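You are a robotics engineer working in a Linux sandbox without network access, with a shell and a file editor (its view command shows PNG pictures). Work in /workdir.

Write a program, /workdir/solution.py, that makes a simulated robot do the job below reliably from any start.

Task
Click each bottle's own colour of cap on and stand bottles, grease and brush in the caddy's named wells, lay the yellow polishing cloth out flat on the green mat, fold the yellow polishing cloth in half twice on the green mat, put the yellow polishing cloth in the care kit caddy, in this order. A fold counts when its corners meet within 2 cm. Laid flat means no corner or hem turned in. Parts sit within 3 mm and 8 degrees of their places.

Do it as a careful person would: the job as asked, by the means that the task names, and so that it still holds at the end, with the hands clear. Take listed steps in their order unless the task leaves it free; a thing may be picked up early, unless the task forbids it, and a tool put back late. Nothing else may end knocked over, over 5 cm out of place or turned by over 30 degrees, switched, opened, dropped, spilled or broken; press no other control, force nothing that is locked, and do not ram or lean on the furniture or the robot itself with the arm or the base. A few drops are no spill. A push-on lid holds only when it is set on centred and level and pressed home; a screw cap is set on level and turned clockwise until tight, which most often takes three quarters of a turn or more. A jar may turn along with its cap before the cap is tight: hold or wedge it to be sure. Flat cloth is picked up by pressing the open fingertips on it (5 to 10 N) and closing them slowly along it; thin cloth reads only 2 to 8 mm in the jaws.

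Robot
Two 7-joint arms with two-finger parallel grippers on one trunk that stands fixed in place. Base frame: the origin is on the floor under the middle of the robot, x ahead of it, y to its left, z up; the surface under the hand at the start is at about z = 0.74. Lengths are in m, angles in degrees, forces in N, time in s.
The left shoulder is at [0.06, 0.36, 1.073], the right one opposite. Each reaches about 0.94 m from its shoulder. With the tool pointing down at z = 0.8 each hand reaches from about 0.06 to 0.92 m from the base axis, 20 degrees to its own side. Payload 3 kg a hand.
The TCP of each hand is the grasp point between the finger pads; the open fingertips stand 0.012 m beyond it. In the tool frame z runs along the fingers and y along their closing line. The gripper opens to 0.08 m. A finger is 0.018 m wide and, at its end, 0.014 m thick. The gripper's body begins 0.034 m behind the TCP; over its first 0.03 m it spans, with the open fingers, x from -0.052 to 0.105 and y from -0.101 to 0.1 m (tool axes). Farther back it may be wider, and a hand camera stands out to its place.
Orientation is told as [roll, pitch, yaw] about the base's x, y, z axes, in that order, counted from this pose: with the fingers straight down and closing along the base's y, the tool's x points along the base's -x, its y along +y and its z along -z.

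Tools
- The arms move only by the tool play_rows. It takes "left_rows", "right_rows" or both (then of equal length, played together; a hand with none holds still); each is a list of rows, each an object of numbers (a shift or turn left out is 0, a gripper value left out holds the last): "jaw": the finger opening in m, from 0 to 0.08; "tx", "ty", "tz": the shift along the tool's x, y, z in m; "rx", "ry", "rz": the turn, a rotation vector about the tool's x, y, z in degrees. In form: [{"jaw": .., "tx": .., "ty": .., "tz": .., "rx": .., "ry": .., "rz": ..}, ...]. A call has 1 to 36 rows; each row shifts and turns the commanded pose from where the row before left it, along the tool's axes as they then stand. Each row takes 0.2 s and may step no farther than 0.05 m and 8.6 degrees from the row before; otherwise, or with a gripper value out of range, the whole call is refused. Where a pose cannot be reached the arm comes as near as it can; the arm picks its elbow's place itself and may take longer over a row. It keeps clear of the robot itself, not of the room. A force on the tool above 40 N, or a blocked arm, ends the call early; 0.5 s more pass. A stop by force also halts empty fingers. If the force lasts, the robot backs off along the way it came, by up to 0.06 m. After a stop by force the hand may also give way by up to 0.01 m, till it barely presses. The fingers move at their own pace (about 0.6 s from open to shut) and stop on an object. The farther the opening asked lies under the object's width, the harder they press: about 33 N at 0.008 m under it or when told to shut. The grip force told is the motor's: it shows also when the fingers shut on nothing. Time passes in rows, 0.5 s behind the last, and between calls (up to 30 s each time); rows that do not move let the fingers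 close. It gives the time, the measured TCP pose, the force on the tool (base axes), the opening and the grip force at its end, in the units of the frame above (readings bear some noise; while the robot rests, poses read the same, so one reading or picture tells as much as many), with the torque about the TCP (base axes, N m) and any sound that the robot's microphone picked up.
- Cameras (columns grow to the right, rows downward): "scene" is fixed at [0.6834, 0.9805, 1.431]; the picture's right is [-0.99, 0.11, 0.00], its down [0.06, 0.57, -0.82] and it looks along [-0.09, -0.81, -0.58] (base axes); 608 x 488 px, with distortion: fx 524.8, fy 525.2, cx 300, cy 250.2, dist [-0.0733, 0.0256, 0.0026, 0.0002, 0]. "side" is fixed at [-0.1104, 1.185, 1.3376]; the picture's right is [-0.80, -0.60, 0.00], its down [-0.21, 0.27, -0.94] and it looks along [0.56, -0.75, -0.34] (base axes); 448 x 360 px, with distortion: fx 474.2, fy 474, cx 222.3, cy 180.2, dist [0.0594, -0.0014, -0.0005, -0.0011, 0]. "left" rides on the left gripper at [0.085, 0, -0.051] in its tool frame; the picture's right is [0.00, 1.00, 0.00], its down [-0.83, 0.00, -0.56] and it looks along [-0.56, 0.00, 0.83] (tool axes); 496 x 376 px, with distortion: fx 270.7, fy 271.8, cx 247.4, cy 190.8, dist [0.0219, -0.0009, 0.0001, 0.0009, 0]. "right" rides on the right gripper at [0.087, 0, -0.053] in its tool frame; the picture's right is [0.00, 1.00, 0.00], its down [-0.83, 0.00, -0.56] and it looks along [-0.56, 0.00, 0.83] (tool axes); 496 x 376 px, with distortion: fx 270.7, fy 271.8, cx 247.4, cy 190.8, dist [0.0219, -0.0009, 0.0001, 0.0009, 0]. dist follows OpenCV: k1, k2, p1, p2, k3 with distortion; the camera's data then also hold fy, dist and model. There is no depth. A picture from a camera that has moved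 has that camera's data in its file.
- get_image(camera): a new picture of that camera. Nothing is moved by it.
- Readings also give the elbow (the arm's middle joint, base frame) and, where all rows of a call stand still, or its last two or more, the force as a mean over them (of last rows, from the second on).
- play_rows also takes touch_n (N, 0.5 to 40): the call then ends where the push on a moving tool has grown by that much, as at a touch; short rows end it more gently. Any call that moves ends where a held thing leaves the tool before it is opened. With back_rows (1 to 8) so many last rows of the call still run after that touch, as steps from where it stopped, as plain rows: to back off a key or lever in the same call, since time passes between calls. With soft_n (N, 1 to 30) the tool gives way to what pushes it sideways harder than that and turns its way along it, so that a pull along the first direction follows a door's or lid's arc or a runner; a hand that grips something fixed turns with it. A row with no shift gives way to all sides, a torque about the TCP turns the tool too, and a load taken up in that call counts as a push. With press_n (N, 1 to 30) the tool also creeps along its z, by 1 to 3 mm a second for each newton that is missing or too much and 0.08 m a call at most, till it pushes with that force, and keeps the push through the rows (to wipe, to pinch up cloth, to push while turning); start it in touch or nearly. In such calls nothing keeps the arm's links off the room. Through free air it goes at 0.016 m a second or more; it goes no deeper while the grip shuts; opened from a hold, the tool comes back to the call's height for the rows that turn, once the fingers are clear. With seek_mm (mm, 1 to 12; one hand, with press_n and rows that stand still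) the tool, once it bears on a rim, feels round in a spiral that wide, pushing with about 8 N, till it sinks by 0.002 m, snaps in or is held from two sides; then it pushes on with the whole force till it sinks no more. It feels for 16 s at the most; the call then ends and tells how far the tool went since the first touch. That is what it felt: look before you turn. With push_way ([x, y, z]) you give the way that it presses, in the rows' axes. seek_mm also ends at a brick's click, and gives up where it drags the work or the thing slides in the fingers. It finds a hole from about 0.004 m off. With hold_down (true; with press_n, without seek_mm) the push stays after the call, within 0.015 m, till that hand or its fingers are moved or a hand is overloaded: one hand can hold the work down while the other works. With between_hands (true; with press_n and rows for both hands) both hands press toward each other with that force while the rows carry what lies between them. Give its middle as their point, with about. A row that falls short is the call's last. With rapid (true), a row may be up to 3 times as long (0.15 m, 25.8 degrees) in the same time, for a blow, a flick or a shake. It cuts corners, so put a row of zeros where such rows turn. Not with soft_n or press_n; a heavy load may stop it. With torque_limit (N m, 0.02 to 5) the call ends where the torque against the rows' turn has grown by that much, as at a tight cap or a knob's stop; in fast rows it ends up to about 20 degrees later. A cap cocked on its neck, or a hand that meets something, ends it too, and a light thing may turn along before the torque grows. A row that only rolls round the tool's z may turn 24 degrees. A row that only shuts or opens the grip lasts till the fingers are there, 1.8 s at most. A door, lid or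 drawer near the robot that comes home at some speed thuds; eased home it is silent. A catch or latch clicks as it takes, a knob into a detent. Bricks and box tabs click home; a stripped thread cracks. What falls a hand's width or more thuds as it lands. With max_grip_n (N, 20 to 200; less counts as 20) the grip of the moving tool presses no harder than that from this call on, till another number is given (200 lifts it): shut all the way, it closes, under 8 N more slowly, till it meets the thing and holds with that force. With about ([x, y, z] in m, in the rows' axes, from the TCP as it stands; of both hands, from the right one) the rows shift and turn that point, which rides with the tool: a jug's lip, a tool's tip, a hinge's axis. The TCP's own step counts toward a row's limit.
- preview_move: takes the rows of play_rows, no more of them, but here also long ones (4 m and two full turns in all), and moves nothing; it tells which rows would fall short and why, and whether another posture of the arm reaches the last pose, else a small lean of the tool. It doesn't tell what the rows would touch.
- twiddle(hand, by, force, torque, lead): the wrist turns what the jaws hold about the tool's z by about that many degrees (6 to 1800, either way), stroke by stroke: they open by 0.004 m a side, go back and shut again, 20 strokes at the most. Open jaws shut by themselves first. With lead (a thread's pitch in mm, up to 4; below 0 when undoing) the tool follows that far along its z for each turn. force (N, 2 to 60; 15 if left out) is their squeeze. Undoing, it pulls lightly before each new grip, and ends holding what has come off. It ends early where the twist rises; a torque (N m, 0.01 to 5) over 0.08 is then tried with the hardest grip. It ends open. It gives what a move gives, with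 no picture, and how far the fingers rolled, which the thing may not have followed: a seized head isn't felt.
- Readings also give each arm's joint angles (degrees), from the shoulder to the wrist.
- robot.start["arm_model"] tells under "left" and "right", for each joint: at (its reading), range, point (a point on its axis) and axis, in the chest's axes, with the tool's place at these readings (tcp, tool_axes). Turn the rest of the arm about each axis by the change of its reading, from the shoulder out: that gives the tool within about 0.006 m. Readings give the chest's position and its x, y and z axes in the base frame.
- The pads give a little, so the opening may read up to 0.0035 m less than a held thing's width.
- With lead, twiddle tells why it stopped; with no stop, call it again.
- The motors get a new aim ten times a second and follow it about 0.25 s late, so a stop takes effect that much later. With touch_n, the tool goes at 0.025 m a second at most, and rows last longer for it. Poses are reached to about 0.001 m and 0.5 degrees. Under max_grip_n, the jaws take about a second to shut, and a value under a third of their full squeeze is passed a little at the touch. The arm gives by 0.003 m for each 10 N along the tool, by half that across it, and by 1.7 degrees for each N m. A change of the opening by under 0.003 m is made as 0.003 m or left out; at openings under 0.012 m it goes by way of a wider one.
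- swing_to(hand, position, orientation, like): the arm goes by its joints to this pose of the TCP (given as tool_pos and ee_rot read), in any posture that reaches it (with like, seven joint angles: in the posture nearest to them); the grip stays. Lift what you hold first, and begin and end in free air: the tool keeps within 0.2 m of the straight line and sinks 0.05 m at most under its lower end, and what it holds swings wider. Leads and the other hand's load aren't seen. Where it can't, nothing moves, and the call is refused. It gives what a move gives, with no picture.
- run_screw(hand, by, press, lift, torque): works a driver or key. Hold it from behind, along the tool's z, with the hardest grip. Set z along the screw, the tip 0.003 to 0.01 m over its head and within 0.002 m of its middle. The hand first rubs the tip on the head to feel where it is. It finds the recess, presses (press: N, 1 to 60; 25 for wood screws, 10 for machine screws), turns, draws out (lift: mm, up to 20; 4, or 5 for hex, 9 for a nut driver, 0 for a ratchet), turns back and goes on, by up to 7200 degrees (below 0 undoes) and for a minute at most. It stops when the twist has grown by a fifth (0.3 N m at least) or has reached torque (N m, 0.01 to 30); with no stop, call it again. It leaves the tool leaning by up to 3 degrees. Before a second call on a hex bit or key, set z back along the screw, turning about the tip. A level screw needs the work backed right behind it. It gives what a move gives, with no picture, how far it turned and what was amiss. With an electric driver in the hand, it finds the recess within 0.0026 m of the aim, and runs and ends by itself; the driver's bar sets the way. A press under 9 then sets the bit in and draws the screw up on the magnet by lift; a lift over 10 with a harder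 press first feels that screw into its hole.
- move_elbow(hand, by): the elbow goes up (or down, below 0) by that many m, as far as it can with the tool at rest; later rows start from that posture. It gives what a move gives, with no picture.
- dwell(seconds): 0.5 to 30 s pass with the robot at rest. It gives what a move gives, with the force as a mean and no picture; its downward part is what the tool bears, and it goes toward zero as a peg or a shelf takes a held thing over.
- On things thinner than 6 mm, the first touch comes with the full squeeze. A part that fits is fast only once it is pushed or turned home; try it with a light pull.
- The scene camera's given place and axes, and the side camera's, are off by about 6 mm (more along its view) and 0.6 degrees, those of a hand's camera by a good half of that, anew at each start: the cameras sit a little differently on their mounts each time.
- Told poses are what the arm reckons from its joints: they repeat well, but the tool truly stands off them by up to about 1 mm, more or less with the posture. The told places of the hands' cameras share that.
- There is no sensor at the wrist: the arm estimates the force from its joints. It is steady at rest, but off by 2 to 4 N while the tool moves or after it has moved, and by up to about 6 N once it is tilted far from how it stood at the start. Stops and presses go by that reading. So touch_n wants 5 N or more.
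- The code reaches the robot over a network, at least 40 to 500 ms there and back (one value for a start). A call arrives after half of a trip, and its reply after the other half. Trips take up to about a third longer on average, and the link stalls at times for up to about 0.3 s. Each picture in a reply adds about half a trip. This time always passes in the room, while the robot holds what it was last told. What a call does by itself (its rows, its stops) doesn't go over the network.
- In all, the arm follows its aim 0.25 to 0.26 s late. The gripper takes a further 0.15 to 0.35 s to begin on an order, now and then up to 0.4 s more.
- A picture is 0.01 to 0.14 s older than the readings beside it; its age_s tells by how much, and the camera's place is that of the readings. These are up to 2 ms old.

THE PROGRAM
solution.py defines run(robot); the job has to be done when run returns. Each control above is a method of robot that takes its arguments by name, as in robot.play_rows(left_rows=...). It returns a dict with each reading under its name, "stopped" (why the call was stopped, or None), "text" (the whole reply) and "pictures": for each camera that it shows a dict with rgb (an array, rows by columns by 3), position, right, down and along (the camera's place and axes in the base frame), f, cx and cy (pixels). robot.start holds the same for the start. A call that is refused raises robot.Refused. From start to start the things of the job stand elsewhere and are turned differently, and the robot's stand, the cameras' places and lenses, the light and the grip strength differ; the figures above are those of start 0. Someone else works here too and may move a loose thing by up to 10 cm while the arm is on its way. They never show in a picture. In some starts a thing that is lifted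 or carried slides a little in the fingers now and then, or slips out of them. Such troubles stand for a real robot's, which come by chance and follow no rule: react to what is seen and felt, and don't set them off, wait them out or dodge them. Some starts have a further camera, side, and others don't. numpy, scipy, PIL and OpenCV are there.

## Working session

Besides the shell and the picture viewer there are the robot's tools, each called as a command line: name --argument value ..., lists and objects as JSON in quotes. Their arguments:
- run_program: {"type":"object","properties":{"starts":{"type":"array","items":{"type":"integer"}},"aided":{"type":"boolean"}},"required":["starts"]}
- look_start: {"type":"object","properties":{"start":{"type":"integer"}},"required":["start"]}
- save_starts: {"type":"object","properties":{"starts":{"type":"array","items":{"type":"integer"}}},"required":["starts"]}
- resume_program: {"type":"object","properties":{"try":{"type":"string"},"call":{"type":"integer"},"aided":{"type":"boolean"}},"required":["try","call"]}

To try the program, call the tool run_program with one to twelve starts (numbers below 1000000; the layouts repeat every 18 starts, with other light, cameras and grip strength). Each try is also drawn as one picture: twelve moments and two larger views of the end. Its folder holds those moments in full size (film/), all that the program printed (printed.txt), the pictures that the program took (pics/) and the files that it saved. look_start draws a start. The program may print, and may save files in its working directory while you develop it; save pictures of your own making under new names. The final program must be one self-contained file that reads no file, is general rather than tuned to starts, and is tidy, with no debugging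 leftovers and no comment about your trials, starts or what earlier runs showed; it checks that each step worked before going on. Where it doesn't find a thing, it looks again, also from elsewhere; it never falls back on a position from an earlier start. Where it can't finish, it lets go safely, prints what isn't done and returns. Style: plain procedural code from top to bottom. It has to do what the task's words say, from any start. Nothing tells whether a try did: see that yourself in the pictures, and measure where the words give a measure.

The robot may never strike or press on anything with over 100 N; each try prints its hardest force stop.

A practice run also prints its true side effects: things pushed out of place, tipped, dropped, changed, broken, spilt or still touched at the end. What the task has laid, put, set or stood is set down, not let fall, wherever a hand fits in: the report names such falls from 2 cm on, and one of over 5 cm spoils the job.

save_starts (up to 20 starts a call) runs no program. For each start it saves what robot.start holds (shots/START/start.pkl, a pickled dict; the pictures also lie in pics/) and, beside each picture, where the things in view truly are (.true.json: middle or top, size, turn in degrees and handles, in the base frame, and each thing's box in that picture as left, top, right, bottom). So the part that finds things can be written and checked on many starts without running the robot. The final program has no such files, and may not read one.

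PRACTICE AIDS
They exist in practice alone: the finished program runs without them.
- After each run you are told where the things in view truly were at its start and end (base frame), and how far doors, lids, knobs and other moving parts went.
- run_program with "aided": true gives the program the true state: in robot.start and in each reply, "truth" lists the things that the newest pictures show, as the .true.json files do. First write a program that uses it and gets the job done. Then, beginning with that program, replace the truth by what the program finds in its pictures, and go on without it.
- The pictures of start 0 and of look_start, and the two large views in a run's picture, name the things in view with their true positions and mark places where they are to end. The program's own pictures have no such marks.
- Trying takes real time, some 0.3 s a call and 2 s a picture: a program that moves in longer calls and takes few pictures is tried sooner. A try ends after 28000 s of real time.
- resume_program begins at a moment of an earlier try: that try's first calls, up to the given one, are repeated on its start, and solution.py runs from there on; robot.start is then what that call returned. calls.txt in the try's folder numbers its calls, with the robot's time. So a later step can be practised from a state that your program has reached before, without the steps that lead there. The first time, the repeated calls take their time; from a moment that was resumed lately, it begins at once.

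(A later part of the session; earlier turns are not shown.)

run_program --starts '[54,55,58,59,61,62,63,66,67,68,69,85]' --aided true

```text
start 54: the program ran to its end; ended at 627 s after 317 calls; force stops 0; side effects: none; picture: runs/074_start54/film.png
truly, at the start (base frame, m): oil bottle middle [0.67, 0.079, 0.784], turned -101.0 degrees; wash bottle middle [0.637, 0.018, 0.789], turned -35.0 degrees; grease tub middle [0.605, 0.12, 0.759], turned -133.0 degrees; chain brush middle [0.541, 0.165, 0.758], turned -118.0 degrees; bottle cap middle [0.451, 0.236, 0.75], turned 122.0 degrees; bottle cap middle [0.406, 0.271, 0.75], turned 111.0 degrees; yellow polishing cloth middle [0.589, -0.128, 0.756], its own corners [[0.588, -0.158, 0.741], [0.513, -0.096, 0.741], [0.575, -0.187, 0.772], [0.7, -0.217, 0.741]], 27% lying open; green mat top [0.709, 0.38, 0.742], turned 135.0 degrees; care kit caddy top [0.377, 0.121, 0.744], turned -135.0 degrees; care kit caddy middle [0.408, 0.09, 0.751], turned -135.0 degrees; orange t-shirt middle [0.799, 0.089, 0.762], its own corners (two of the hem, then the upper outer ends) [[0.818, 0.141, 0.743], [0.8, 0.082, 0.742], [0.732, 0.11, 0.741], [0.911, 0.039, 0.741]], the middle of its top edge [0.792, 0.032, 0.742], 22% lying open
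truly, at the end (base frame, m): oil bottle middle [0.525, 0.07, 0.788], turned -91.0 degrees; wash bottle middle [0.494, 0.041, 0.793], turned -25.0 degrees; grease tub middle [0.461, 0.007, 0.763], turned -84.0 degrees; chain brush middle [0.429, -0.026, 0.762], turned -134.0 degrees; bottle cap middle [0.525, 0.07, 0.826], turned 92.0 degrees; bottle cap middle [0.494, 0.041, 0.836], turned 101.0 degrees; yellow polishing cloth middle [0.38, 0.124, 0.748], its own corners [[0.375, 0.219, 0.746], [0.371, 0.212, 0.749], [0.379, 0.216, 0.745], [0.378, 0.214, 0.747]], 27% lying open; green mat top [0.709, 0.38, 0.742], turned 135.0 degrees; care kit caddy top [0.377, 0.121, 0.744], turned -135.0 degrees; care kit caddy middle [0.408, 0.09, 0.751], turned -135.0 degrees; orange t-shirt middle [0.799, 0.09, 0.762], its own corners (two of the hem, then the upper outer ends) [[0.818, 0.141, 0.743], [0.8, 0.082, 0.742], [0.732, 0.11, 0.741], [0.911, 0.039, 0.741]], the middle of its top edge [0.792, 0.032, 0.742], 22% lying open

start 55: the program ran to its end; ended at 865 s after 402 calls; force stops 0; side effects: none; picture: runs/074_start55/film.png
truly, at the start (base frame, m): oil bottle middle [0.608, 0.11, 0.784], turned -133.0 degrees; wash bottle middle [0.654, 0.0, 0.789], turned 94.0 degrees; grease tub middle [0.544, 0.149, 0.759], turned -122.0 degrees; chain brush middle [0.477, 0.229, 0.758], turned -60.0 degrees; bottle cap middle [0.408, 0.288, 0.75], turned -146.0 degrees; bottle cap middle [0.438, 0.323, 0.75], turned 42.0 degrees; yellow polishing cloth middle [0.632, -0.114, 0.755], its own corners [[0.617, -0.138, 0.741], [0.556, -0.068, 0.741], [0.617, -0.172, 0.759], [0.7, -0.228, 0.741]], 28% lying open; green mat top [0.709, 0.38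, 0.742], turned 135.0 degrees; care kit caddy top [0.377, 0.121, 0.744], turned -135.0 degrees; care kit caddy middle [0.408, 0.09, 0.751], turned -135.0 degrees; orange t-shirt middle [0.799, 0.089, 0.762], its own corners (two of the hem, then the upper outer ends) [[0.818, 0.141, 0.743], [0.8, 0.082, 0.742], [0.732, 0.11, 0.741], [0.911, 0.039, 0.741]], the middle of its top edge [0.792, 0.032, 0.742], 22% lying open
truly, at the end (base frame, m): oil bottle middle [0.524, 0.071, 0.788], turned -133.0 degrees; wash bottle middle [0.494, 0.04, 0.793], turned 105.0 degrees; grease tub middle [0.461, 0.006, 0.763], turned -92.0 degrees; chain brush middle [0.429, -0.025, 0.762], turned -135.0 degrees; bottle cap middle [0.524, 0.071, 0.826], turned -107.0 degrees; bottle cap middle [0.494, 0.04, 0.836], turned 47.0 degrees; yellow polishing cloth middle [0.385, 0.128, 0.749], its own corners [[0.386, 0.216, 0.745], [0.377, 0.215, 0.766], [0.382, 0.224, 0.752], [0.387, 0.218, 0.749]], 27% lying open; green mat top [0.709, 0.38, 0.742], turned 135.0 degrees; care kit caddy top [0.377, 0.121, 0.744], turned -135.0 degrees; care kit caddy middle [0.408, 0.09, 0.751], turned -135.0 degrees; orange t-shirt middle [0.799, 0.089, 0.762], its own corners (two of the hem, then the upper outer ends) [[0.818, 0.141, 0.743], [0.8, 0.082, 0.742], [0.732, 0.11, 0.741], [0.911, 0.039, 0.741]], the middle of its top edge [0.792, 0.032, 0.742], 22% lying open

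start 58: the program ran to its end; ended at 568 s after 270 calls; force stops 0; side effects: none; picture: runs/074_start58/film.png
truly, at the start (base frame, m): oil bottle middle [0.797, -0.101, 0.784], turned -41.0 degrees; wash bottle middle [0.719, 0.009, 0.789], turned 12.0 degrees; grease tub middle [0.65, 0.063, 0.759], turned -115.0 degrees; chain brush middle [0.55, 0.169, 0.758], turned -133.0 degrees; bottle cap middle [0.602, 0.113, 0.75], turned -6.0 degrees; bottle cap middle [0.472, 0.238, 0.75], turned 24.0 degrees; yellow polishing cloth middle [0.673, -0.162, 0.756], its own corners [[0.66, -0.191, 0.741], [0.603, -0.105, 0.741], [0.601, -0.195, 0.776], [0.763, -0.276, 0.744]], 27% lying open; green mat top [0.78, 0.309, 0.742], turned 135.0 degrees; care kit caddy top [0.448, 0.05, 0.744], turned -135.0 degrees; care kit caddy middle [0.479, 0.019, 0.751], turned -135.0 degrees
truly, at the end (base frame, m): oil bottle middle [0.594, 0.0, 0.788], turned -22.0 degrees; wash bottle middle [0.563, -0.031, 0.793], turned 22.0 degrees; grease tub middle [0.531, -0.065, 0.763], turned -75.0 degrees; chain brush middle [0.499, -0.096, 0.762], turned -135.0 degrees; bottle cap middle [0.594, 0.0, 0.826], turned 32.0 degrees; bottle cap middle [0.563, -0.031, 0.836], turned 22.0 degrees; yellow polishing cloth middle [0.451, 0.057, 0.749], its own corners [[0.449, 0.146, 0.759], [0.448, 0.149, 0.75], [0.45, 0.148, 0.745], [0.436, 0.138, 0.75]], 25% lying open; green mat top [0.78, 0.309, 0.742], turned 135.0 degrees; care kit caddy top [0.448, 0.05, 0.744], turned -135.0 degrees; care kit caddy middle [0.479, 0.019, 0.751], turned -135.0 degrees; orange t-shirt middle [0.87, 0.019, 0.762], its own corners (two of the hem, then the upper outer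 ends) [[0.889, 0.071, 0.743], [0.871, 0.012, 0.742], [0.803, 0.039, 0.741], [0.982, -0.032, 0.741]], the middle of its top edge [0.862, -0.038, 0.742], 22% lying open

start 59: the program ran to its end; ended at 586 s after 271 calls; force stops 0; side effects: none; picture: runs/074_start59/film.png
truly, at the start (base frame, m): oil bottle middle [0.792, -0.112, 0.784], turned 151.0 degrees; wash bottle middle [0.719, -0.002, 0.789], turned -125.0 degrees; grease tub middle [0.67, 0.052, 0.759], turned 162.0 degrees; chain brush middle [0.538, 0.155, 0.758], turned 69.0 degrees; bottle cap middle [0.607, 0.096, 0.75], turned -160.0 degrees; bottle cap middle [0.498, 0.224, 0.75], turned -37.0 degrees; yellow polishing cloth middle [0.684, -0.206, 0.755], its own corners [[0.655, -0.229, 0.744], [0.608, -0.153, 0.741], [0.663, -0.26, 0.748], [0.766, -0.321, 0.741]], 26% lying open; green mat top [0.78, 0.309, 0.742], turned 135.0 degrees; care kit caddy top [0.448, 0.05, 0.744], turned -135.0 degrees; care kit caddy middle [0.479, 0.019, 0.751], turned -135.0 degrees
truly, at the end (base frame, m): oil bottle middle [0.595, -0.001, 0.788], turned -178.0 degrees; wash bottle middle [0.564, -0.03, 0.793], turned -134.0 degrees; grease tub middle [0.532, -0.064, 0.763], turned -151.0 degrees; chain brush middle [0.5, -0.095, 0.762], turned 45.0 degrees; bottle cap middle [0.595, -0.001, 0.826], turned -139.0 degrees; bottle cap middle [0.564, -0.03, 0.836], turned -97.0 degrees; yellow polishing cloth middle [0.449, 0.057, 0.748], its own corners [[0.452, 0.152, 0.746], [0.445, 0.146, 0.75], [0.453, 0.148, 0.745], [0.455, 0.149, 0.746]], 27% lying open; green mat top [0.78, 0.309, 0.742], turned 135.0 degrees; care kit caddy top [0.448, 0.05, 0.744], turned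 -135.0 degrees; care kit caddy middle [0.479, 0.019, 0.751], turned -135.0 degrees; orange t-shirt middle [0.87, 0.019, 0.762], its own corners (two of the hem, then the upper outer ends) [[0.889, 0.071, 0.743], [0.871, 0.012, 0.742], [0.803, 0.039, 0.741], [0.982, -0.032, 0.741]], the middle of its top edge [0.862, -0.038, 0.742], 22% lying open

start 61: the program ran to its end; ended at 1447 s after 587 calls; force stops 0; side effects: none; picture: runs/074_start61/film.png
truly, at the start (base frame, m): oil bottle middle [0.652, 0.134, 0.784], turned 133.0 degrees; wash bottle middle [0.695, 0.043, 0.789], turned 23.0 degrees; grease tub middle [0.584, 0.177, 0.759], turned -141.0 degrees; chain brush middle [0.506, 0.232, 0.758], turned -135.0 degrees; bottle cap middle [0.546, 0.283, 0.75], turned -92.0 degrees; bottle cap middle [0.485, 0.319, 0.75], turned -60.0 degrees; yellow polishing cloth middle [0.647, -0.129, 0.755], its own corners [[0.639, -0.154, 0.741], [0.584, -0.071, 0.741], [0.601, -0.197, 0.752], [0.744, -0.243, 0.741]], 30% lying open; green mat top [0.744, 0.415, 0.742], turned 135.0 degrees; care kit caddy top [0.413, 0.156, 0.744], turned -135.0 degrees; care kit caddy middle [0.443, 0.125, 0.751], turned -135.0 degrees
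truly, at the end (base frame, m): oil bottle middle [0.56, 0.106, 0.788], turned 135.0 degrees; wash bottle middle [0.529, 0.074, 0.793], turned 32.0 degrees; grease tub middle [0.496, 0.042, 0.763], turned -102.0 degrees; chain brush middle [0.466, 0.01, 0.762], turned -135.0 degrees; bottle cap middle [0.56, 0.106, 0.826], turned -100.0 degrees; bottle cap middle [0.529, 0.074, 0.836], turned -51.0 degrees; yellow polishing cloth middle [0.664, 0.385, 0.745], its own corners [[0.713, 0.529, 0.752], [0.715, 0.513, 0.75], [0.522, 0.326, 0.743], [0.528, 0.333, 0.745]], 50% lying open; green mat top [0.744, 0.415, 0.742], turned 135.0 degrees; care kit caddy top [0.413, 0.156, 0.744], turned -135.0 degrees; care kit caddy middle [0.443, 0.125, 0.751], turned -135.0 degrees; orange t-shirt middle [0.834, 0.125, 0.761], its own corners (two of the hem, then the upper outer ends) [[0.854, 0.177, 0.743], [0.836, 0.118, 0.742], [0.768, 0.145, 0.741], [0.947, 0.074, 0.741]], the middle of its top edge [0.827, 0.068, 0.742], 22% lying open

start 62: the program ran to its end; ended at 1415 s after 577 calls; force stops 3, the hardest at 59 N; side effects: none; picture: runs/074_start62/film.png
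truly, at the start (base frame, m): oil bottle middle [0.642, 0.052, 0.784], turned -144.0 degrees; wash bottle middle [0.589, -0.037, 0.789], turned 43.0 degrees; grease tub middle [0.595, 0.087, 0.759], turned 49.0 degrees; chain brush middle [0.538, 0.159, 0.758], turned 99.0 degrees; bottle cap middle [0.506, 0.215, 0.75], turned -51.0 degrees; bottle cap middle [0.685, -0.041, 0.75], turned -105.0 degrees; yellow polishing cloth middle [0.689, -0.172, 0.754], its own corners [[0.671, -0.208, 0.741], [0.602, -0.151, 0.742], [0.738, -0.158, 0.76], [0.832, -0.204, 0.741]], 23% lying open; green mat top [0.744, 0.345, 0.742], turned 135.0 degrees; care kit caddy top [0.413, 0.085, 0.744], turned -135.0 degrees; care kit caddy middle [0.443, 0.054, 0.751], turned -135.0 degrees; orange t-shirt middle [0.834, 0.054, 0.762], its own corners (two of the hem, then the upper outer ends) [[0.854, 0.106, 0.743], [0.836, 0.047, 0.742], [0.768, 0.075, 0.741], [0.947, 0.004, 0.741]], the middle of its top edge [0.827, -0.003, 0.742], 22% lying open
truly, at the end (base frame, m): oil bottle middle [0.56, 0.033, 0.788], turned -93.0 degrees; wash bottle middle [0.528, 0.003, 0.793], turned 42.0 degrees; grease tub middle [0.495, -0.029, 0.763], turned 49.0 degrees; chain brush middle [0.462, -0.062, 0.762], turned 45.0 degrees; bottle cap middle [0.56, 0.033, 0.826], turned 10.0 degrees; bottle cap middle [0.528, 0.003, 0.836], turned -106.0 degrees; yellow polishing cloth middle [0.654, 0.291, 0.746], its own corners [[0.572, 0.34, 0.748], [0.573, 0.328, 0.747], [0.577, 0.333, 0.743], [0.576, 0.342, 0.745]], 27% lying open; green mat top [0.744, 0.345, 0.742], turned 135.0 degrees; care kit caddy top [0.412, 0.085, 0.744], turned -135.0 degrees; orange t-shirt middle [0.834, 0.054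, 0.761], its own corners (two of the hem, then the upper outer ends) [[0.854, 0.106, 0.743], [0.836, 0.047, 0.742], [0.768, 0.075, 0.741], [0.947, 0.004, 0.741]], the middle of its top edge [0.827, -0.003, 0.742], 22% lying open; care kit caddy middle [0.443, 0.054, 0.751], turned -135.0 degrees; folded orange t-shirt middle [0.976, 0.612, 0.792], turned -135.0 degrees; folded orange t-shirt middle [0.984, 0.602, 0.771], turned -134.0 degrees; folded orange t-shirt middle [0.98, 0.611, 0.75], turned -136.0 degrees

start 63: the program ran to its end; ended at 565 s after 288 calls; force stops 0; side effects: none; picture: runs/074_start63/film.png
truly, at the start (base frame, m): oil bottle middle [0.638, 0.045, 0.784], turned -149.0 degrees; wash bottle middle [0.67, -0.01, 0.789], turned 141.0 degrees; grease tub middle [0.559, 0.144, 0.759], turned -133.0 degrees; chain brush middle [0.502, 0.206, 0.758], turned -125.0 degrees; bottle cap middle [0.429, 0.244, 0.75], turned -125.0 degrees; bottle cap middle [0.448, 0.289, 0.75], turned 98.0 degrees; yellow polishing cloth middle [0.673, -0.14, 0.756], its own corners [[0.665, -0.172, 0.743], [0.608, -0.092, 0.741], [0.655, -0.192, 0.755], [0.769, -0.245, 0.741]], 27% lying open; green mat top [0.744, 0.345, 0.742], turned 135.0 degrees; care kit caddy top [0.413, 0.085, 0.744], turned -135.0 degrees; care kit caddy middle [0.443, 0.054, 0.751], turned -135.0 degrees; orange t-shirt middle [0.834, 0.054, 0.762], its own corners (two of the hem, then the upper outer ends) [[0.854, 0.106, 0.743], [0.836, 0.047, 0.742], [0.768, 0.075, 0.741], [0.947, 0.004, 0.741]], the middle of its top edge [0.827, -0.003, 0.742], 22% lying open
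truly, at the end (base frame, m): oil bottle middle [0.559, 0.034, 0.788], turned -149.0 degrees; wash bottle middle [0.529, 0.004, 0.793], turned 157.0 degrees; grease tub middle [0.496, -0.028, 0.763], turned -103.0 degrees; chain brush middle [0.464, -0.061, 0.762], turned -135.0 degrees; bottle cap middle [0.559, 0.034, 0.826], turned -76.0 degrees; bottle cap middle [0.529, 0.004, 0.836], turned 124.0 degrees; yellow polishing cloth middle [0.412, 0.093, 0.749], its own corners [[0.414, 0.187, 0.752], [0.404, 0.181, 0.751], [0.416, 0.184, 0.745], [0.414, 0.185, 0.747]], 27% lying open; green mat top [0.744, 0.345, 0.742], turned 135.0 degrees; care kit caddy top [0.413, 0.085, 0.744], turned -135.0 degrees; care kit caddy middle [0.443, 0.054, 0.751], turned -135.0 degrees; orange t-shirt middle [0.834, 0.054, 0.762], its own corners (two of the hem, then the upper outer ends) [[0.854, 0.106, 0.743], [0.836, 0.047, 0.742], [0.768, 0.075, 0.741], [0.947, 0.004, 0.741]], the middle of its top edge [0.827, -0.003, 0.742], 22% lying open

start 66: the program ran to its end; ended at 799 s after 342 calls; force stops 0; side effects: none; picture: runs/074_start66/film.png
truly, at the start (base frame, m): oil bottle middle [0.651, 0.013, 0.784], turned 159.0 degrees; wash bottle middle [0.751, -0.056, 0.789], turned -61.0 degrees; grease tub middle [0.556, 0.151, 0.759], turned -121.0 degrees; chain brush middle [0.485, 0.186, 0.758], turned -128.0 degrees; bottle cap middle [0.463, 0.269, 0.75], turned -4.0 degrees; bottle cap middle [0.506, 0.243, 0.75], turned 83.0 degrees; yellow polishing cloth middle [0.653, -0.166, 0.755], its own corners [[0.621, -0.195, 0.742], [0.581, -0.117, 0.741], [0.66, -0.214, 0.77], [0.754, -0.271, 0.741]], 27% lying open; green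 mat top [0.744, 0.345, 0.742], turned 135.0 degrees; care kit caddy top [0.413, 0.085, 0.744], turned -135.0 degrees; care kit caddy middle [0.443, 0.054, 0.751], turned -135.0 degrees; orange t-shirt middle [0.834, 0.054, 0.762], its own corners (two of the hem, then the upper outer ends) [[0.854, 0.106, 0.743], [0.836, 0.047, 0.742], [0.768, 0.075, 0.741], [0.947, 0.004, 0.741]], the middle of its top edge [0.827, -0.003, 0.742], 22% lying open
truly, at the end (base frame, m): oil bottle middle [0.559, 0.035, 0.788], turned 168.0 degrees; wash bottle middle [0.529, 0.005, 0.793], turned -51.0 degrees; grease tub middle [0.496, -0.029, 0.763], turned -123.0 degrees; chain brush middle [0.463, -0.061, 0.762], turned -135.0 degrees; bottle cap middle [0.559, 0.035, 0.826], turned 2.0 degrees; bottle cap middle [0.529, 0.005, 0.836], turned 43.0 degrees; yellow polishing cloth middle [0.415, 0.09, 0.748], its own corners [[0.417, 0.185, 0.75], [0.415, 0.181, 0.752], [0.417, 0.183, 0.748], [0.421, 0.181, 0.749]], 26% lying open; green mat top [0.744, 0.345, 0.742], turned 135.0 degrees; care kit caddy top [0.413, 0.085, 0.744], turned -135.0 degrees; care kit caddy middle [0.443, 0.054, 0.751], turned -135.0 degrees; orange t-shirt middle [0.834, 0.054, 0.762], its own corners (two of the hem, then the upper outer ends) [[0.854, 0.106, 0.743], [0.836, 0.047, 0.742], [0.768, 0.075, 0.741], [0.947, 0.004, 0.741]], the middle of its top edge [0.827, -0.003, 0.742], 22% lying open

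start 67: the program ran to its end; ended at 1433 s after 640 calls; force stops 0; side effects: none; picture: runs/074_start67/film.png
truly, at the start (base frame, m): oil bottle middle [0.501, -0.307, 0.784], turned -174.0 degrees; wash bottle middle [0.473, -0.364, 0.789], turned -130.0 degrees; grease tub middle [0.489, -0.241, 0.759], turned -170.0 degrees; chain brush middle [0.474, -0.086, 0.758], turned 170.0 degrees; bottle cap middle [0.519, -0.046, 0.75], turned -172.0 degrees; bottle cap middle [0.519, -0.176, 0.75], turned 72.0 degrees; yellow polishing cloth middle [0.362, -0.442, 0.755], its own corners [[0.345, -0.456, 0.741], [0.361, -0.363, 0.741], [0.28, -0.47, 0.767], [0.361, -0.592, 0.741]], 29% lying open; green mat top [0.77, -0.182, 0.742], turned 90.0 degrees; care kit caddy top [0.352, -0.131, 0.744], turned -180.0 degrees; care kit caddy middle [0.352, -0.175, 0.751], turned -180.0 degrees; orange t-shirt middle [0.628, -0.452, 0.762], its own corners (two of the hem, then the upper outer ends) [[0.679, -0.428, 0.743], [0.624, -0.458, 0.742], [0.596, -0.39, 0.741], [0.672, -0.567, 0.741]], the middle of its top edge [0.583, -0.487, 0.742], 22% lying open
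truly, at the end (base frame, m): oil bottle middle [0.42, -0.271, 0.788], turned 176.0 degrees; wash bottle middle [0.377, -0.271, 0.793], turned -120.0 degrees; grease tub middle [0.331, -0.271, 0.763], turned -130.0 degrees; chain brush middle [0.285, -0.271, 0.762], turned -180.0 degrees; bottle cap middle [0.42, -0.271, 0.826], turned 158.0 degrees; bottle cap middle [0.377, -0.271, 0.836], turned 45.0 degrees; yellow polishing cloth middle [0.603, -0.149, 0.746], its own corners [[0.597, -0.092, 0.743], [0.606, -0.333, 0.743], [0.656, -0.09, 0.743], [0.58, 0.033, 0.732]], 64% lying open; green mat top [0.77, -0.182, 0.742], turned 90.0 degrees; care kit caddy top [0.352, -0.131, 0.744], turned -180.0 degrees; orange t-shirt middle [0.628, -0.452, 0.762], its own corners (two of the hem, then the upper outer ends) [[0.679, -0.428, 0.743], [0.624, -0.458, 0.742], [0.596, -0.39, 0.741], [0.672, -0.567, 0.741]], the middle of its top edge [0.583, -0.487, 0.742], 22% lying open; care kit caddy middle [0.352, -0.175, 0.751], turned -180.0 degrees

start 68: the program ran to its end; ended at 731 s after 329 calls; force stops 0; side effects: none; picture: runs/074_start68/film.png
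truly, at the start (base frame, m): oil bottle middle [0.715, 0.007, 0.784], turned 80.0 degrees; wash bottle middle [0.691, -0.056, 0.789], turned 99.0 degrees; grease tub middle [0.651, 0.05, 0.759], turned -123.0 degrees; chain brush middle [0.572, 0.123, 0.758], turned -148.0 degrees; bottle cap middle [0.525, 0.181, 0.75], turned 134.0 degrees; bottle cap middle [0.487, 0.212, 0.75], turned -76.0 degrees; yellow polishing cloth middle [0.728, -0.231, 0.755], its own corners [[0.716, -0.257, 0.747], [0.664, -0.17, 0.741], [0.699, -0.286, 0.743], [0.821, -0.345, 0.744]], 28% lying open; green mat top [0.78, 0.309, 0.742], turned 135.0 degrees; care kit caddy top [0.448, 0.05, 0.744], turned -135.0 degrees; care kit caddy middle [0.479, 0.019, 0.751], turned -135.0 degrees; orange t-shirt middle [0.87, 0.019, 0.762], its own corners (two of the hem, then the upper outer ends) [[0.889, 0.071, 0.743], [0.871, 0.012, 0.742], [0.803, 0.039, 0.741], [0.982, -0.032, 0.741]], the middle of its top edge [0.862, -0.038, 0.742], 22% lying open
truly, at the end (base frame, m): oil bottle middle [0.594, -0.001, 0.788], turned 89.0 degrees; wash bottle middle [0.564, -0.031, 0.793], turned 108.0 degrees; grease tub middle [0.531, -0.063, 0.763], turned -120.0 degrees; chain brush middle [0.5, -0.096, 0.762], turned -135.0 degrees; bottle cap middle [0.594, -0.001, 0.826], turned 133.0 degrees; bottle cap middle [0.564, -0.031, 0.836], turned -126.0 degrees; yellow polishing cloth middle [0.452, 0.054, 0.748], its own corners [[0.453, 0.15, 0.75], [0.448, 0.145, 0.753], [0.452, 0.146, 0.747], [0.453, 0.144, 0.748]], 27% lying open; green mat top [0.78, 0.309, 0.742], turned 135.0 degrees; care kit caddy top [0.448, 0.05, 0.744], turned -135.0 degrees; care kit caddy middle [0.479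, 0.019, 0.751], turned -135.0 degrees; orange t-shirt middle [0.87, 0.019, 0.762], its own corners (two of the hem, then the upper outer ends) [[0.889, 0.071, 0.743], [0.871, 0.012, 0.742], [0.803, 0.039, 0.741], [0.982, -0.032, 0.741]], the middle of its top edge [0.862, -0.038, 0.742], 22% lying open

start 69: the program ran to its end; ended at 1439 s after 645 calls; force stops 0; side effects: club tee was pushed out of place; picture: runs/074_start69/film.png
truly, at the start (base frame, m): oil bottle middle [0.653, 0.024, 0.784], turned 35.0 degrees; wash bottle middle [0.618, 0.067, 0.789], turned -144.0 degrees; grease tub middle [0.582, 0.127, 0.759], turned 175.0 degrees; chain brush middle [0.53, 0.18, 0.758], turned -37.0 degrees; bottle cap middle [0.452, 0.286, 0.75], turned 135.0 degrees; bottle cap middle [0.397, 0.3, 0.75], turned -141.0 degrees; yellow polishing cloth middle [0.607, -0.068, 0.754], its own corners [[0.597, -0.087, 0.741], [0.541, -0.014, 0.741], [0.631, -0.115, 0.772], [0.674, -0.189, 0.741]], 26% lying open; green mat top [0.709, 0.38, 0.742], turned 135.0 degrees; care kit caddy top [0.377, 0.121, 0.744], turned -135.0 degrees; care kit caddy middle [0.408, 0.09, 0.751], turned -135.0 degrees; orange t-shirt middle [0.799, 0.089, 0.762], its own corners (two of the hem, then the upper outer ends) [[0.818, 0.141, 0.743], [0.8, 0.082, 0.742], [0.732, 0.11, 0.741], [0.911, 0.039, 0.741]], the middle of its top edge [0.792, 0.032, 0.742], 22% lying open
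truly, at the end (base frame, m): oil bottle middle [0.525, 0.071, 0.788], turned 45.0 degrees; wash bottle middle [0.494, 0.04, 0.793], turned -154.0 degrees; grease tub middle [0.462, 0.007, 0.763], turned -135.0 degrees; chain brush middle [0.428, -0.024, 0.762], turned -135.0 degrees; bottle cap middle [0.525, 0.071, 0.826], turned 125.0 degrees; bottle cap middle [0.494, 0.04, 0.836], turned 168.0 degrees; yellow polishing cloth middle [0.639, 0.323, 0.745], its own corners [[0.486, 0.36, 0.745], [0.637, 0.506, 0.756], [0.83, 0.318, 0.752], [0.64, 0.148, 0.743]], 85% lying open; green mat top [0.709, 0.38, 0.742], turned 135.0 degrees; care kit caddy top [0.377, 0.121, 0.744], turned -135.0 degrees; orange t-shirt middle [0.747, 0.14, 0.76], its own corners (two of the hem, then the upper outer ends) [[0.732, 0.09, 0.753], [0.707, 0.169, 0.811], [0.792, -0.022, 0.741], [0.758, 0.273, 0.745]], the middle of its top edge [0.849, 0.133, 0.754], 28% lying open; care kit caddy middle [0.408, 0.09, 0.751], turned -135.0 degrees

start 85: the program ran to its end; ended at 904 s after 459 calls; force stops 0; side effects: none; picture: runs/074_start85/film.png
truly, at the start (base frame, m): oil bottle middle [0.501, -0.307, 0.784], turned -174.0 degrees; wash bottle middle [0.473, -0.364, 0.789], turned -130.0 degrees; grease tub middle [0.489, -0.241, 0.759], turned -170.0 degrees; chain brush middle [0.474, -0.086, 0.758], turned 170.0 degrees; bottle cap middle [0.519, -0.046, 0.75], turned -172.0 degrees; bottle cap middle [0.519, -0.176, 0.75], turned 72.0 degrees; yellow polishing cloth middle [0.362, -0.442, 0.755], its own corners [[0.345, -0.456, 0.741], [0.361, -0.363, 0.741], [0.28, -0.47, 0.767], [0.361, -0.592, 0.741]], 29% lying open; green mat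 top [0.77, -0.182, 0.742], turned 90.0 degrees; care kit caddy top [0.352, -0.131, 0.744], turned -180.0 degrees; orange t-shirt middle [0.628, -0.452, 0.762], its own corners (two of the hem, then the upper outer ends) [[0.679, -0.428, 0.743], [0.624, -0.458, 0.742], [0.596, -0.39, 0.741], [0.672, -0.567, 0.741]], the middle of its top edge [0.583, -0.487, 0.742], 22% lying open; care kit caddy middle [0.352, -0.175, 0.751], turned -180.0 degrees
truly, at the end (base frame, m): oil bottle middle [0.503, -0.307, 0.784], turned -174.0 degrees; wash bottle middle [0.473, -0.364, 0.789], turned -130.0 degrees; grease tub middle [0.375, -0.265, 0.781], turned -140.0 degrees; chain brush middle [0.285, -0.271, 0.762], turned -180.0 degrees; bottle cap middle [0.503, -0.307, 0.822], turned 168.0 degrees; bottle cap middle [0.473, -0.364, 0.832], turned 32.0 degrees; yellow polishing cloth middle [0.362, -0.442, 0.755], its own corners [[0.345, -0.456, 0.741], [0.361, -0.363, 0.741], [0.28, -0.47, 0.767], [0.361, -0.592, 0.741]], 29% lying open; green mat top [0.77, -0.182, 0.742], turned 90.0 degrees; care kit caddy top [0.352, -0.131, 0.744], turned -180.0 degrees; care kit caddy middle [0.352, -0.175, 0.751], turned -180.0 degrees
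```

```bash
cd /workdir; for s in 61 62; do echo "=== $s"; grep -E 'C\| (see|lay|fold|stow|take|smooth|even|DONE)|went wrong|not good|While|Could not|END' runs/074_start$s/out.txt | cut -c1-200 | sed 's/^ *//'; done
```

```text
=== 61
C| see #31 t246 open 0.30 area 0.30 226x146 hems 
C| lay_by_corner
C| see #34 t291 open 0.40 area 0.35 240x170 hems 
C| lay_by_side
C| see #37 t335 open 0.47 area 0.50 343x192 hems 
C| lay_by_corner
C| see #40 t394 open 0.37 area 0.37 251x168 hems 
C| take_head
C| see #43 t418 open 0.35 area 0.31 190x175 hems 
C| lay_by_side
C| see #46 t466 open 0.49 area 0.49 267x266 hems 6.3F
C| see #50 t520 open 0.82 area 0.87 276x256 hems 3.8F
C| lay_by_corner
C| see #54 t577 open 0.60 area 0.61 304x236 hems 3.1T
C| see #59 t631 open 0.97 area 1.03 281x277 min 271 u -225 v -130..159 c3:5/6/8 *c0:1/3/2 *c1:5/7/3 c2:2/4/1 OPEN
C| fold_once
C| see #63 t683 open 0.49 area 0.53 279x143 gaps [5, 12]
C| fold_twice
C| see #66 t735 open 0.28 area 0.29 154x153 gap 27 est [29, 22, -19] top-down [[6, -8, 10], [-13, 12, 9], [6, -5, 5], [2, 1, 1]]
The fold is not good enough; the cloth is spread out again.
C| lay_by_corner
C| see #69 t782 open 0.29 area 0.30 173x152 hems 
C| take_head
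C| see #72 t805 open 0.26 area 0.22 176x148 hems 
C| lay_by_side
C| see #73 t818 open 0.29 area 0.30 172x147 hems 
C| lay_by_corner
C| see #76 t872 open 0.44 area 0.37 271x142 hems 
C| lay_by_side
C| see #79 t922 open 0.50 area 0.52 279x143 hems 4.5F 1.2T
C| see #83 t979 open 0.55 area 0.59 278x224 hems 5.4T
C| lay_by_corner
C| see #86 t1023 open 0.44 area 0.37 272x138 hems 
C| lay_by_side
C| see #90 t1074 open 0.97 area 1.02 281x275 min 269 u -265 v -163..151 c3:3/7/5 *c0:4/0/7 *c1:13/18/8 c2:4/5/1 
A step went wrong: the fingers did not get hold of the cloth.
C| see #95 t1131 open 0.96 area 1.01 279x277 min 268 u -262 v -161..145 c3:12/13/8 *c0:7/3/7 *c1:11/18/10 c2:5/7/7 
C| see #100 t1194 open 0.97 area 1.03 279x277 min 273 u -261 v -167..139 c0:6/2/6 c3:10/16/9 *c2:1/6/12 c1:13/15/4 
C| see #106 t1263 open 0.98 area 1.03 279x278 min 268 u -242 v -155..133 c2:6/5/-1 *c3:9/14/10 *c0:0/5/11 c1:13/18/11 
C| see #111 t1329 open 0.98 area 1.04 281x278 min 275 u -218 v -135..145 c3:8/7/1 *c2:10/16/16 *c1:14/17/4 c0:2/5/7 OPEN
C| smooth_corner
C| smooth_corner
C| smooth_corner
C| see #113 t1377 open 0.98 area 1.06 282x279 min 276 u -219 v -136..145 c3:5/3/1 *c2:4/9/12 *c1:10/15/3 c0:2/5/7 OPEN
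C| smooth_corner
C| see #115 t1395 open 1.00 area 1.06 281x281 min 277 u -218 v -140..140 c0:2/4/7 c3:5/2/1 *c2:4/8/12 *c1:9/16/2 OPEN
C| fold_once
END time
=== 62
C| see #32 t272 open 0.23 area 0.22 228x103 hems 
C| lay_by_corner
C| see #35 t313 open 0.46 area 0.38 217x169 hems 
C| lay_by_side
C| see #38 t357 open 0.47 area 0.52 241x203 hems 
C| lay_by_corner
C| see #41 t397 open 0.41 area 0.36 251x153 hems 
C| lay_by_side
C| see #44 t441 open 0.77 area 0.80 284x236 hems 4.0F
A step went wrong: stopped in row 11 (right hand): the force on the tool passed its limit at 54 N (the readings are from after the stop); the commanded pose is now the measured one.
While making things safe: stopped in row 5 (right hand): the held thing left the tool; the commanded pose is now the measured one.
C| see #48 t484 open 0.76 area 0.79 285x238 hems 5.0F
A step went wrong: stopped in row 14 (right hand): the force on the tool passed its limit at 59 N (the readings are from after the stop); the commanded pose is now the measured one.
While making things safe: stopped in row 2 (right hand): the force on the tool passed its limit at 43 N (the readings are from after the stop); the commanded pose is now the measured one.
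C| see #52 t529 open 0.75 area 0.79 284x239 hems 5.6F
C| lay_by_corner
C| see #56 t574 open 0.37 area 0.37 381x121 hems 
C| take_head
C| see #59 t595 open 0.36 area 0.31 317x122 hems 
C| lay_by_side
C| see #62 t638 open 0.38 area 0.39 375x128 hems 8.6F
C| see #66 t694 open 0.36 area 0.38 377x122 hems 
C| lay_by_corner
A step went wrong: the fingers did not get hold of the cloth.
C| see #69 t716 open 0.36 area 0.38 378x121 hems 
C| lay_by_corner
C| see #72 t758 open 0.38 area 0.38 366x123 hems 
C| take_head
C| see #75 t779 open 0.37 area 0.33 298x123 hems 
C| lay_by_side
C| see #78 t822 open 0.36 area 0.38 370x126 hems 
C| lay_by_corner
C| see #81 t866 open 0.37 area 0.32 262x144 hems 
C| lay_by_side
C| see #84 t908 open 0.71 area 0.75 271x267 hems 4.0T 1.6T
C| see #89 t966 open 0.96 area 1.01 283x277 min 265 u -218 v -127..159 c0:9/10/3 *c3:2/5/1 *c2:4/6/12 c1:7/8/5 
C| see #94 t1030 open 1.00 area 1.05 280x279 min 274 u -221 v -137..159 c3:3/3/1 *c0:5/8/2 *c1:5/4/7 c2:3/1/1 OPEN
C| fold_once
C| see #98 t1081 open 0.51 area 0.54 280x144 gaps [6, 6]
C| fold_twice
C| see #101 t1128 open 0.28 area 0.29 152x149 gap 23 est [20, 14, -14] top-down [[4, -6, 9], [6, -4, 4], [-11, 10, 2], [1, -2, 1]]
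The fold is not good enough; the cloth is spread out again.
C| lay_by_corner
C| see #104 t1170 open 0.49 area 0.41 296x142 hems 
C| lay_by_side
C| see #107 t1214 open 0.52 area 0.56 307x154 hems 7.9F 2.1T
A step went wrong: the fingers did not get hold of the cloth.
C| see #111 t1253 open 0.52 area 0.55 308x152 hems 8.3F 0.9T
C| see #116 t1315 open 0.98 area 1.03 280x280 min 269 u -225 v -132..156 c1:5/5/4 c2:4/5/1 *c3:2/6/13 *c0:5/10/18 OPEN
C| fold_once
C| see #120 t1367 open 0.49 area 0.53 281x143 gaps [7, 15]
C| fold_twice
END time
```

```bash
cd /workdir; for s in 67 69; do echo "=== $s"; grep -E 'C\| (see|lay|fold|stow|take|smooth|even|DONE)|went wrong|not good|While|Could not|END' runs/074_start$s/out.txt | cut -c1-170 | sed 's/^ *//'; done; echo == 85;  grep -E 'went wrong|While|Could not|Gave|stand_up|stand_in|!' runs/074_start85/out.txt | cut -c1-170 | sed 's/^ *//' | head -40
```

```text
=== 67
C| see #31 t202 open 0.29 area 0.29 231x143 hems 
C| lay_by_corner
C| see #34 t239 open 0.45 area 0.39 273x167 hems 
C| lay_by_side
C| see #37 t282 open 0.80 area 0.83 276x265 hems 0.4T 4.7T
C| lay_by_corner
C| see #40 t312 open 0.58 area 0.55 252x235 hems 
C| lay_by_side
C| see #43 t352 open 0.57 area 0.61 284x250 hems 
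C| lay_by_corner
C| see #46 t384 open 0.34 area 0.31 193x152 hems 
C| lay_by_side
C| see #49 t424 open 0.97 area 1.02 282x276 min 271 u -223 v -118..176 c3:7/7/1 *c2:4/6/9 *c1:6/14/16 c0:5/5/-1 
C| see #53 t472 open 0.98 area 1.03 282x279 min 270 u -209 v -117..166 c1:3/3/1 c2:7/6/1 *c3:10/16/9 *c0:0/7/14 OPEN
C| smooth_corner
C| smooth_corner
C| see #54 t491 open 0.98 area 1.03 282x279 min 269 u -209 v -117..166 c1:3/2/1 c2:7/6/1 *c3:4/6/10 *c0:0/7/14 OPEN
C| fold_once
A step went wrong: stopped in row 3 (left hand): the held thing left the tool; the commanded pose is now the measured one.
C| see #58 t528 open 0.87 area 0.92 280x250 hems 5.5T 1.7T 15.9T 6.0T 18.7T 10.0T
C| see #62 t576 open 0.98 area 1.03 280x277 min 270 u -207 v -123..157 c0:5/6/1 c3:6/5/1 *c2:8/14/14 *c1:11/19/15 OPEN
C| smooth_corner
C| smooth_corner
C| see #63 t597 open 0.99 area 1.03 281x278 min 271 u -207 v -124..156 c0:5/6/1 c3:6/6/1 *c2:3/6/11 *c1:5/11/14 OPEN
C| fold_once
C| see #67 t643 open 0.49 area 0.52 287x142 gaps [18, 19]
C| fold_twice
C| see #70 t678 open 0.27 area 0.28 156x142 gap 22 est [30, -19, 24] top-down [[0, 8, 13], [-6, 8, 10], [7, -10, 9], [-1, -7, 7]]
The fold is not good enough; the cloth is spread out again.
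C| lay_by_corner
C| see #73 t708 open 0.30 area 0.21 180x146 hems 
C| lay_by_side
C| see #74 t717 open 0.31 area 0.32 184x165 hems 
C| lay_by_corner
C| see #77 t749 open 0.51 area 0.39 250x165 hems 
C| lay_by_side
C| see #80 t788 open 0.45 area 0.49 322x158 hems 
C| lay_by_corner
C| see #83 t819 open 0.35 area 0.24 224x143 hems 
C| lay_by_side
C| see #86 t859 open 0.43 area 0.46 259x158 hems 3.7F
C| see #90 t908 open 0.70 area 0.76 277x271 hems 1.4T
C| see #94 t961 open 0.96 area 1.02 278x276 min 271 u -206 v -148..158 c2:2/4/2 c3:3/3/1 *c0:7/13/13 *c1:5/6/3 OPEN
C| smooth_corner
C| see #95 t972 open 0.96 area 1.02 278x276 min 270 u -206 v -148..158 c2:2/4/2 c3:3/2/1 *c0:4/9/13 *c1:5/6/4 OPEN
C| fold_once
C| see #99 t1019 open 0.51 area 0.53 283x143 gaps [4, 8]
C| fold_twice
C| see #102 t1059 open 0.28 area 0.28 153x148 gap 26 est [19, 13, -13] top-down [[-11, 11, 10], [1, -4, 8], [7, -6, 4], [2, 0, 1]]
The fold is not good enough; the cloth is spread out again.
C| lay_by_corner
C| see #105 t1089 open 0.25 area 0.16 143x140 hems 
C| lay_by_side
C| see #106 t1098 open 0.27 area 0.28 148x143 hems 
C| lay_by_corner
C| see #109 t1130 open 0.33 area 0.24 243x143 hems 
C| lay_by_side
C| see #110 t1140 open 0.33 area 0.35 203x191 hems 
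C| lay_by_corner
C| see #113 t1173 open 0.85 area 0.83 292x271 hems 
C| lay_by_side
C| see #114 t1184 open 0.86 area 0.88 279x277 hems 3.7T
C| lay_by_corner
C| see #117 t1218 open 0.41 area 0.36 263x164 hems 
C| lay_by_side
C| see #120 t1257 open 0.41 area 0.43 321x172 hems 
C| lay_by_corner
C| see #123 t1288 open 0.80 area 0.75 285x249 hems 
C| lay_by_side
C| see #126 t1328 open 0.76 area 0.81 279x272 hems 7.6F 3.4F
C| lay_by_corner
C| see #129 t1359 open 0.50 area 0.45 270x180 hems 
C| lay_by_side
C| see #132 t1397 open 0.76 area 0.81 278x269 hems 2.1T
C| lay_by_corner
END time
=== 69
C| see #32 t233 open 0.26 area 0.27 228x119 hems 
C| lay_by_corner
C| see #35 t275 open 0.58 area 0.52 222x206 hems 
C| lay_by_side
C| see #38 t319 open 0.78 area 0.82 283x241 hems 0.5T
A step went wrong: the fingers did not get hold of the cloth.
C| see #42 t355 open 0.78 area 0.82 284x240 hems 0.6T
A step went wrong: the fingers did not get hold of the cloth.
C| see #46 t390 open 0.78 area 0.81 285x237 hems 5.6F 0.5T
C| see #50 t442 open 0.74 area 0.80 284x238 hems 7.2F 0.4T
A step went wrong: stopped in row 3 (left hand): the held thing left the tool; the commanded pose is now the measured one.
C| see #54 t485 open 0.72 area 0.78 287x234 hems 7.0F 0.7T
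C| see #58 t540 open 0.70 area 0.59 273x270 hems 3.4T 3.9T
C| lay_by_corner
C| see #61 t580 open 0.71 area 0.68 276x245 hems 
C| lay_by_side
C| see #64 t625 open 0.72 area 0.78 279x269 hems 0.7T
A step went wrong: the fingers did not get hold of the cloth.
C| see #68 t666 open 0.69 area 0.74 281x256 hems 0.9T 5.5F
C| see #72 t723 open 0.98 area 1.02 279x278 min 271 u -233 v -137..148 c0:2/1/1 c3:11/15/10 *c2:10/13/14 *c1:14/22/17 
C| see #76 t779 open 0.87 area 0.94 275x275 hems 7.3T 2.6T 6.3T 23.1T 11.8T 8.0T
C| see #81 t841 open 0.96 area 1.01 279x278 min 263 u -226 v -140..149 c2:5/5/1 *c3:6/18/3 *c0:0/8/19 c1:6/6/1 
C| see #86 t902 open 0.90 area 0.97 278x271 hems 5.6T 3.1T 8.7T 6.0T 9.7T 10.1T
C| see #90 t958 open 0.93 area 0.96 279x277 hems 3.0T 8.0T 6.0T 8.2T 10.4T
C| see #95 t1019 open 0.89 area 0.96 279x277 hems 0.6T 3.4T 8.0T 6.0T 8.0T 10.1T
C| see #100 t1077 open 0.91 area 0.96 279x268 hems 6.2T 2.8T 1.3T 4.5T 8.7T 6.0T 9.1T 10.1T
C| see #105 t1136 open 0.92 area 0.98 280x277 min 256 u -229 v -138..146 c1:4/6/1 c2:3/4/4 *c3:0/20/12 *c0:1/10/21 
C| see #110 t1196 open 0.91 area 0.97 279x272 hems 2.4T 8.4T 6.0T 8.1T 10.1T
C| see #115 t1257 open 0.90 area 0.96 279x273 hems 1.3T 8.4T 6.2T 8.0T 10.1T
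C| see #120 t1319 open 0.93 area 0.98 280x271 min 246 u -226 v -128..145 c0:4/4/1 c3:5/10/13 *c2:3/23/19 *c1:6/12/15 
C| see #125 t1382 open 0.91 area 0.96 280x272 hems 3.1T 8.2T 6.1T 8.1T 10.0T
END time
== 85
! 77.5 ['heard: snap']
! 98.2 ['heard: snap']
stand_in_well (brush) t 100.9 #17
stand_in_well (grease) t 129.4 #21
! 142.6 ['heard: thud', 'stopped in row 10 (left hand): the held thing left the tool; the commanded pose is now the measured one']
A step went wrong: stopped in row 10 (left hand): the held thing left the tool; the commanded pose is now the measured one.
stand_up (grease) t 143.5 #22
! 162.7 ['right hand out of reach, approached as far as the arm can: row 1']
stand_in_well (grease) t 174.8 #31
! 192.3 ['right hand out of reach, approached as far as the arm can: row 1']
! 222.9 ['right hand out of reach, approached as far as the arm can: row 1']
! 255.2 ['right hand out of reach, approached as far as the arm can: row 1']
! 286.3 ['right hand out of reach, approached as far as the arm can: row 1']
A step went wrong: the grease is not where it was seen.
stand_up (grease) t 298.6 #55
! 300.8 ['right hand out of reach, approached as far as the arm can: row 1']
stand_in_well (grease) t 324.1 #64
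A step went wrong: the grease is not where it was seen.
stand_up (grease) t 450.1 #88
stand_in_well (grease) t 476.5 #97
A step went wrong: the grease is not where it was seen.
stand_up (grease) t 601.1 #121
stand_in_well (grease) t 627.9 #130
A step went wrong: the grease is not where it was seen.
stand_up (grease) t 751.1 #154
stand_in_well (grease) t 779.0 #163
A step went wrong: the grease is not where it was seen.
Gave up, as the same step went wrong too often. Not done: stand the grease in its well; stand the wash in its well; stand the oil in its well; lay the cloth flat and fold
```

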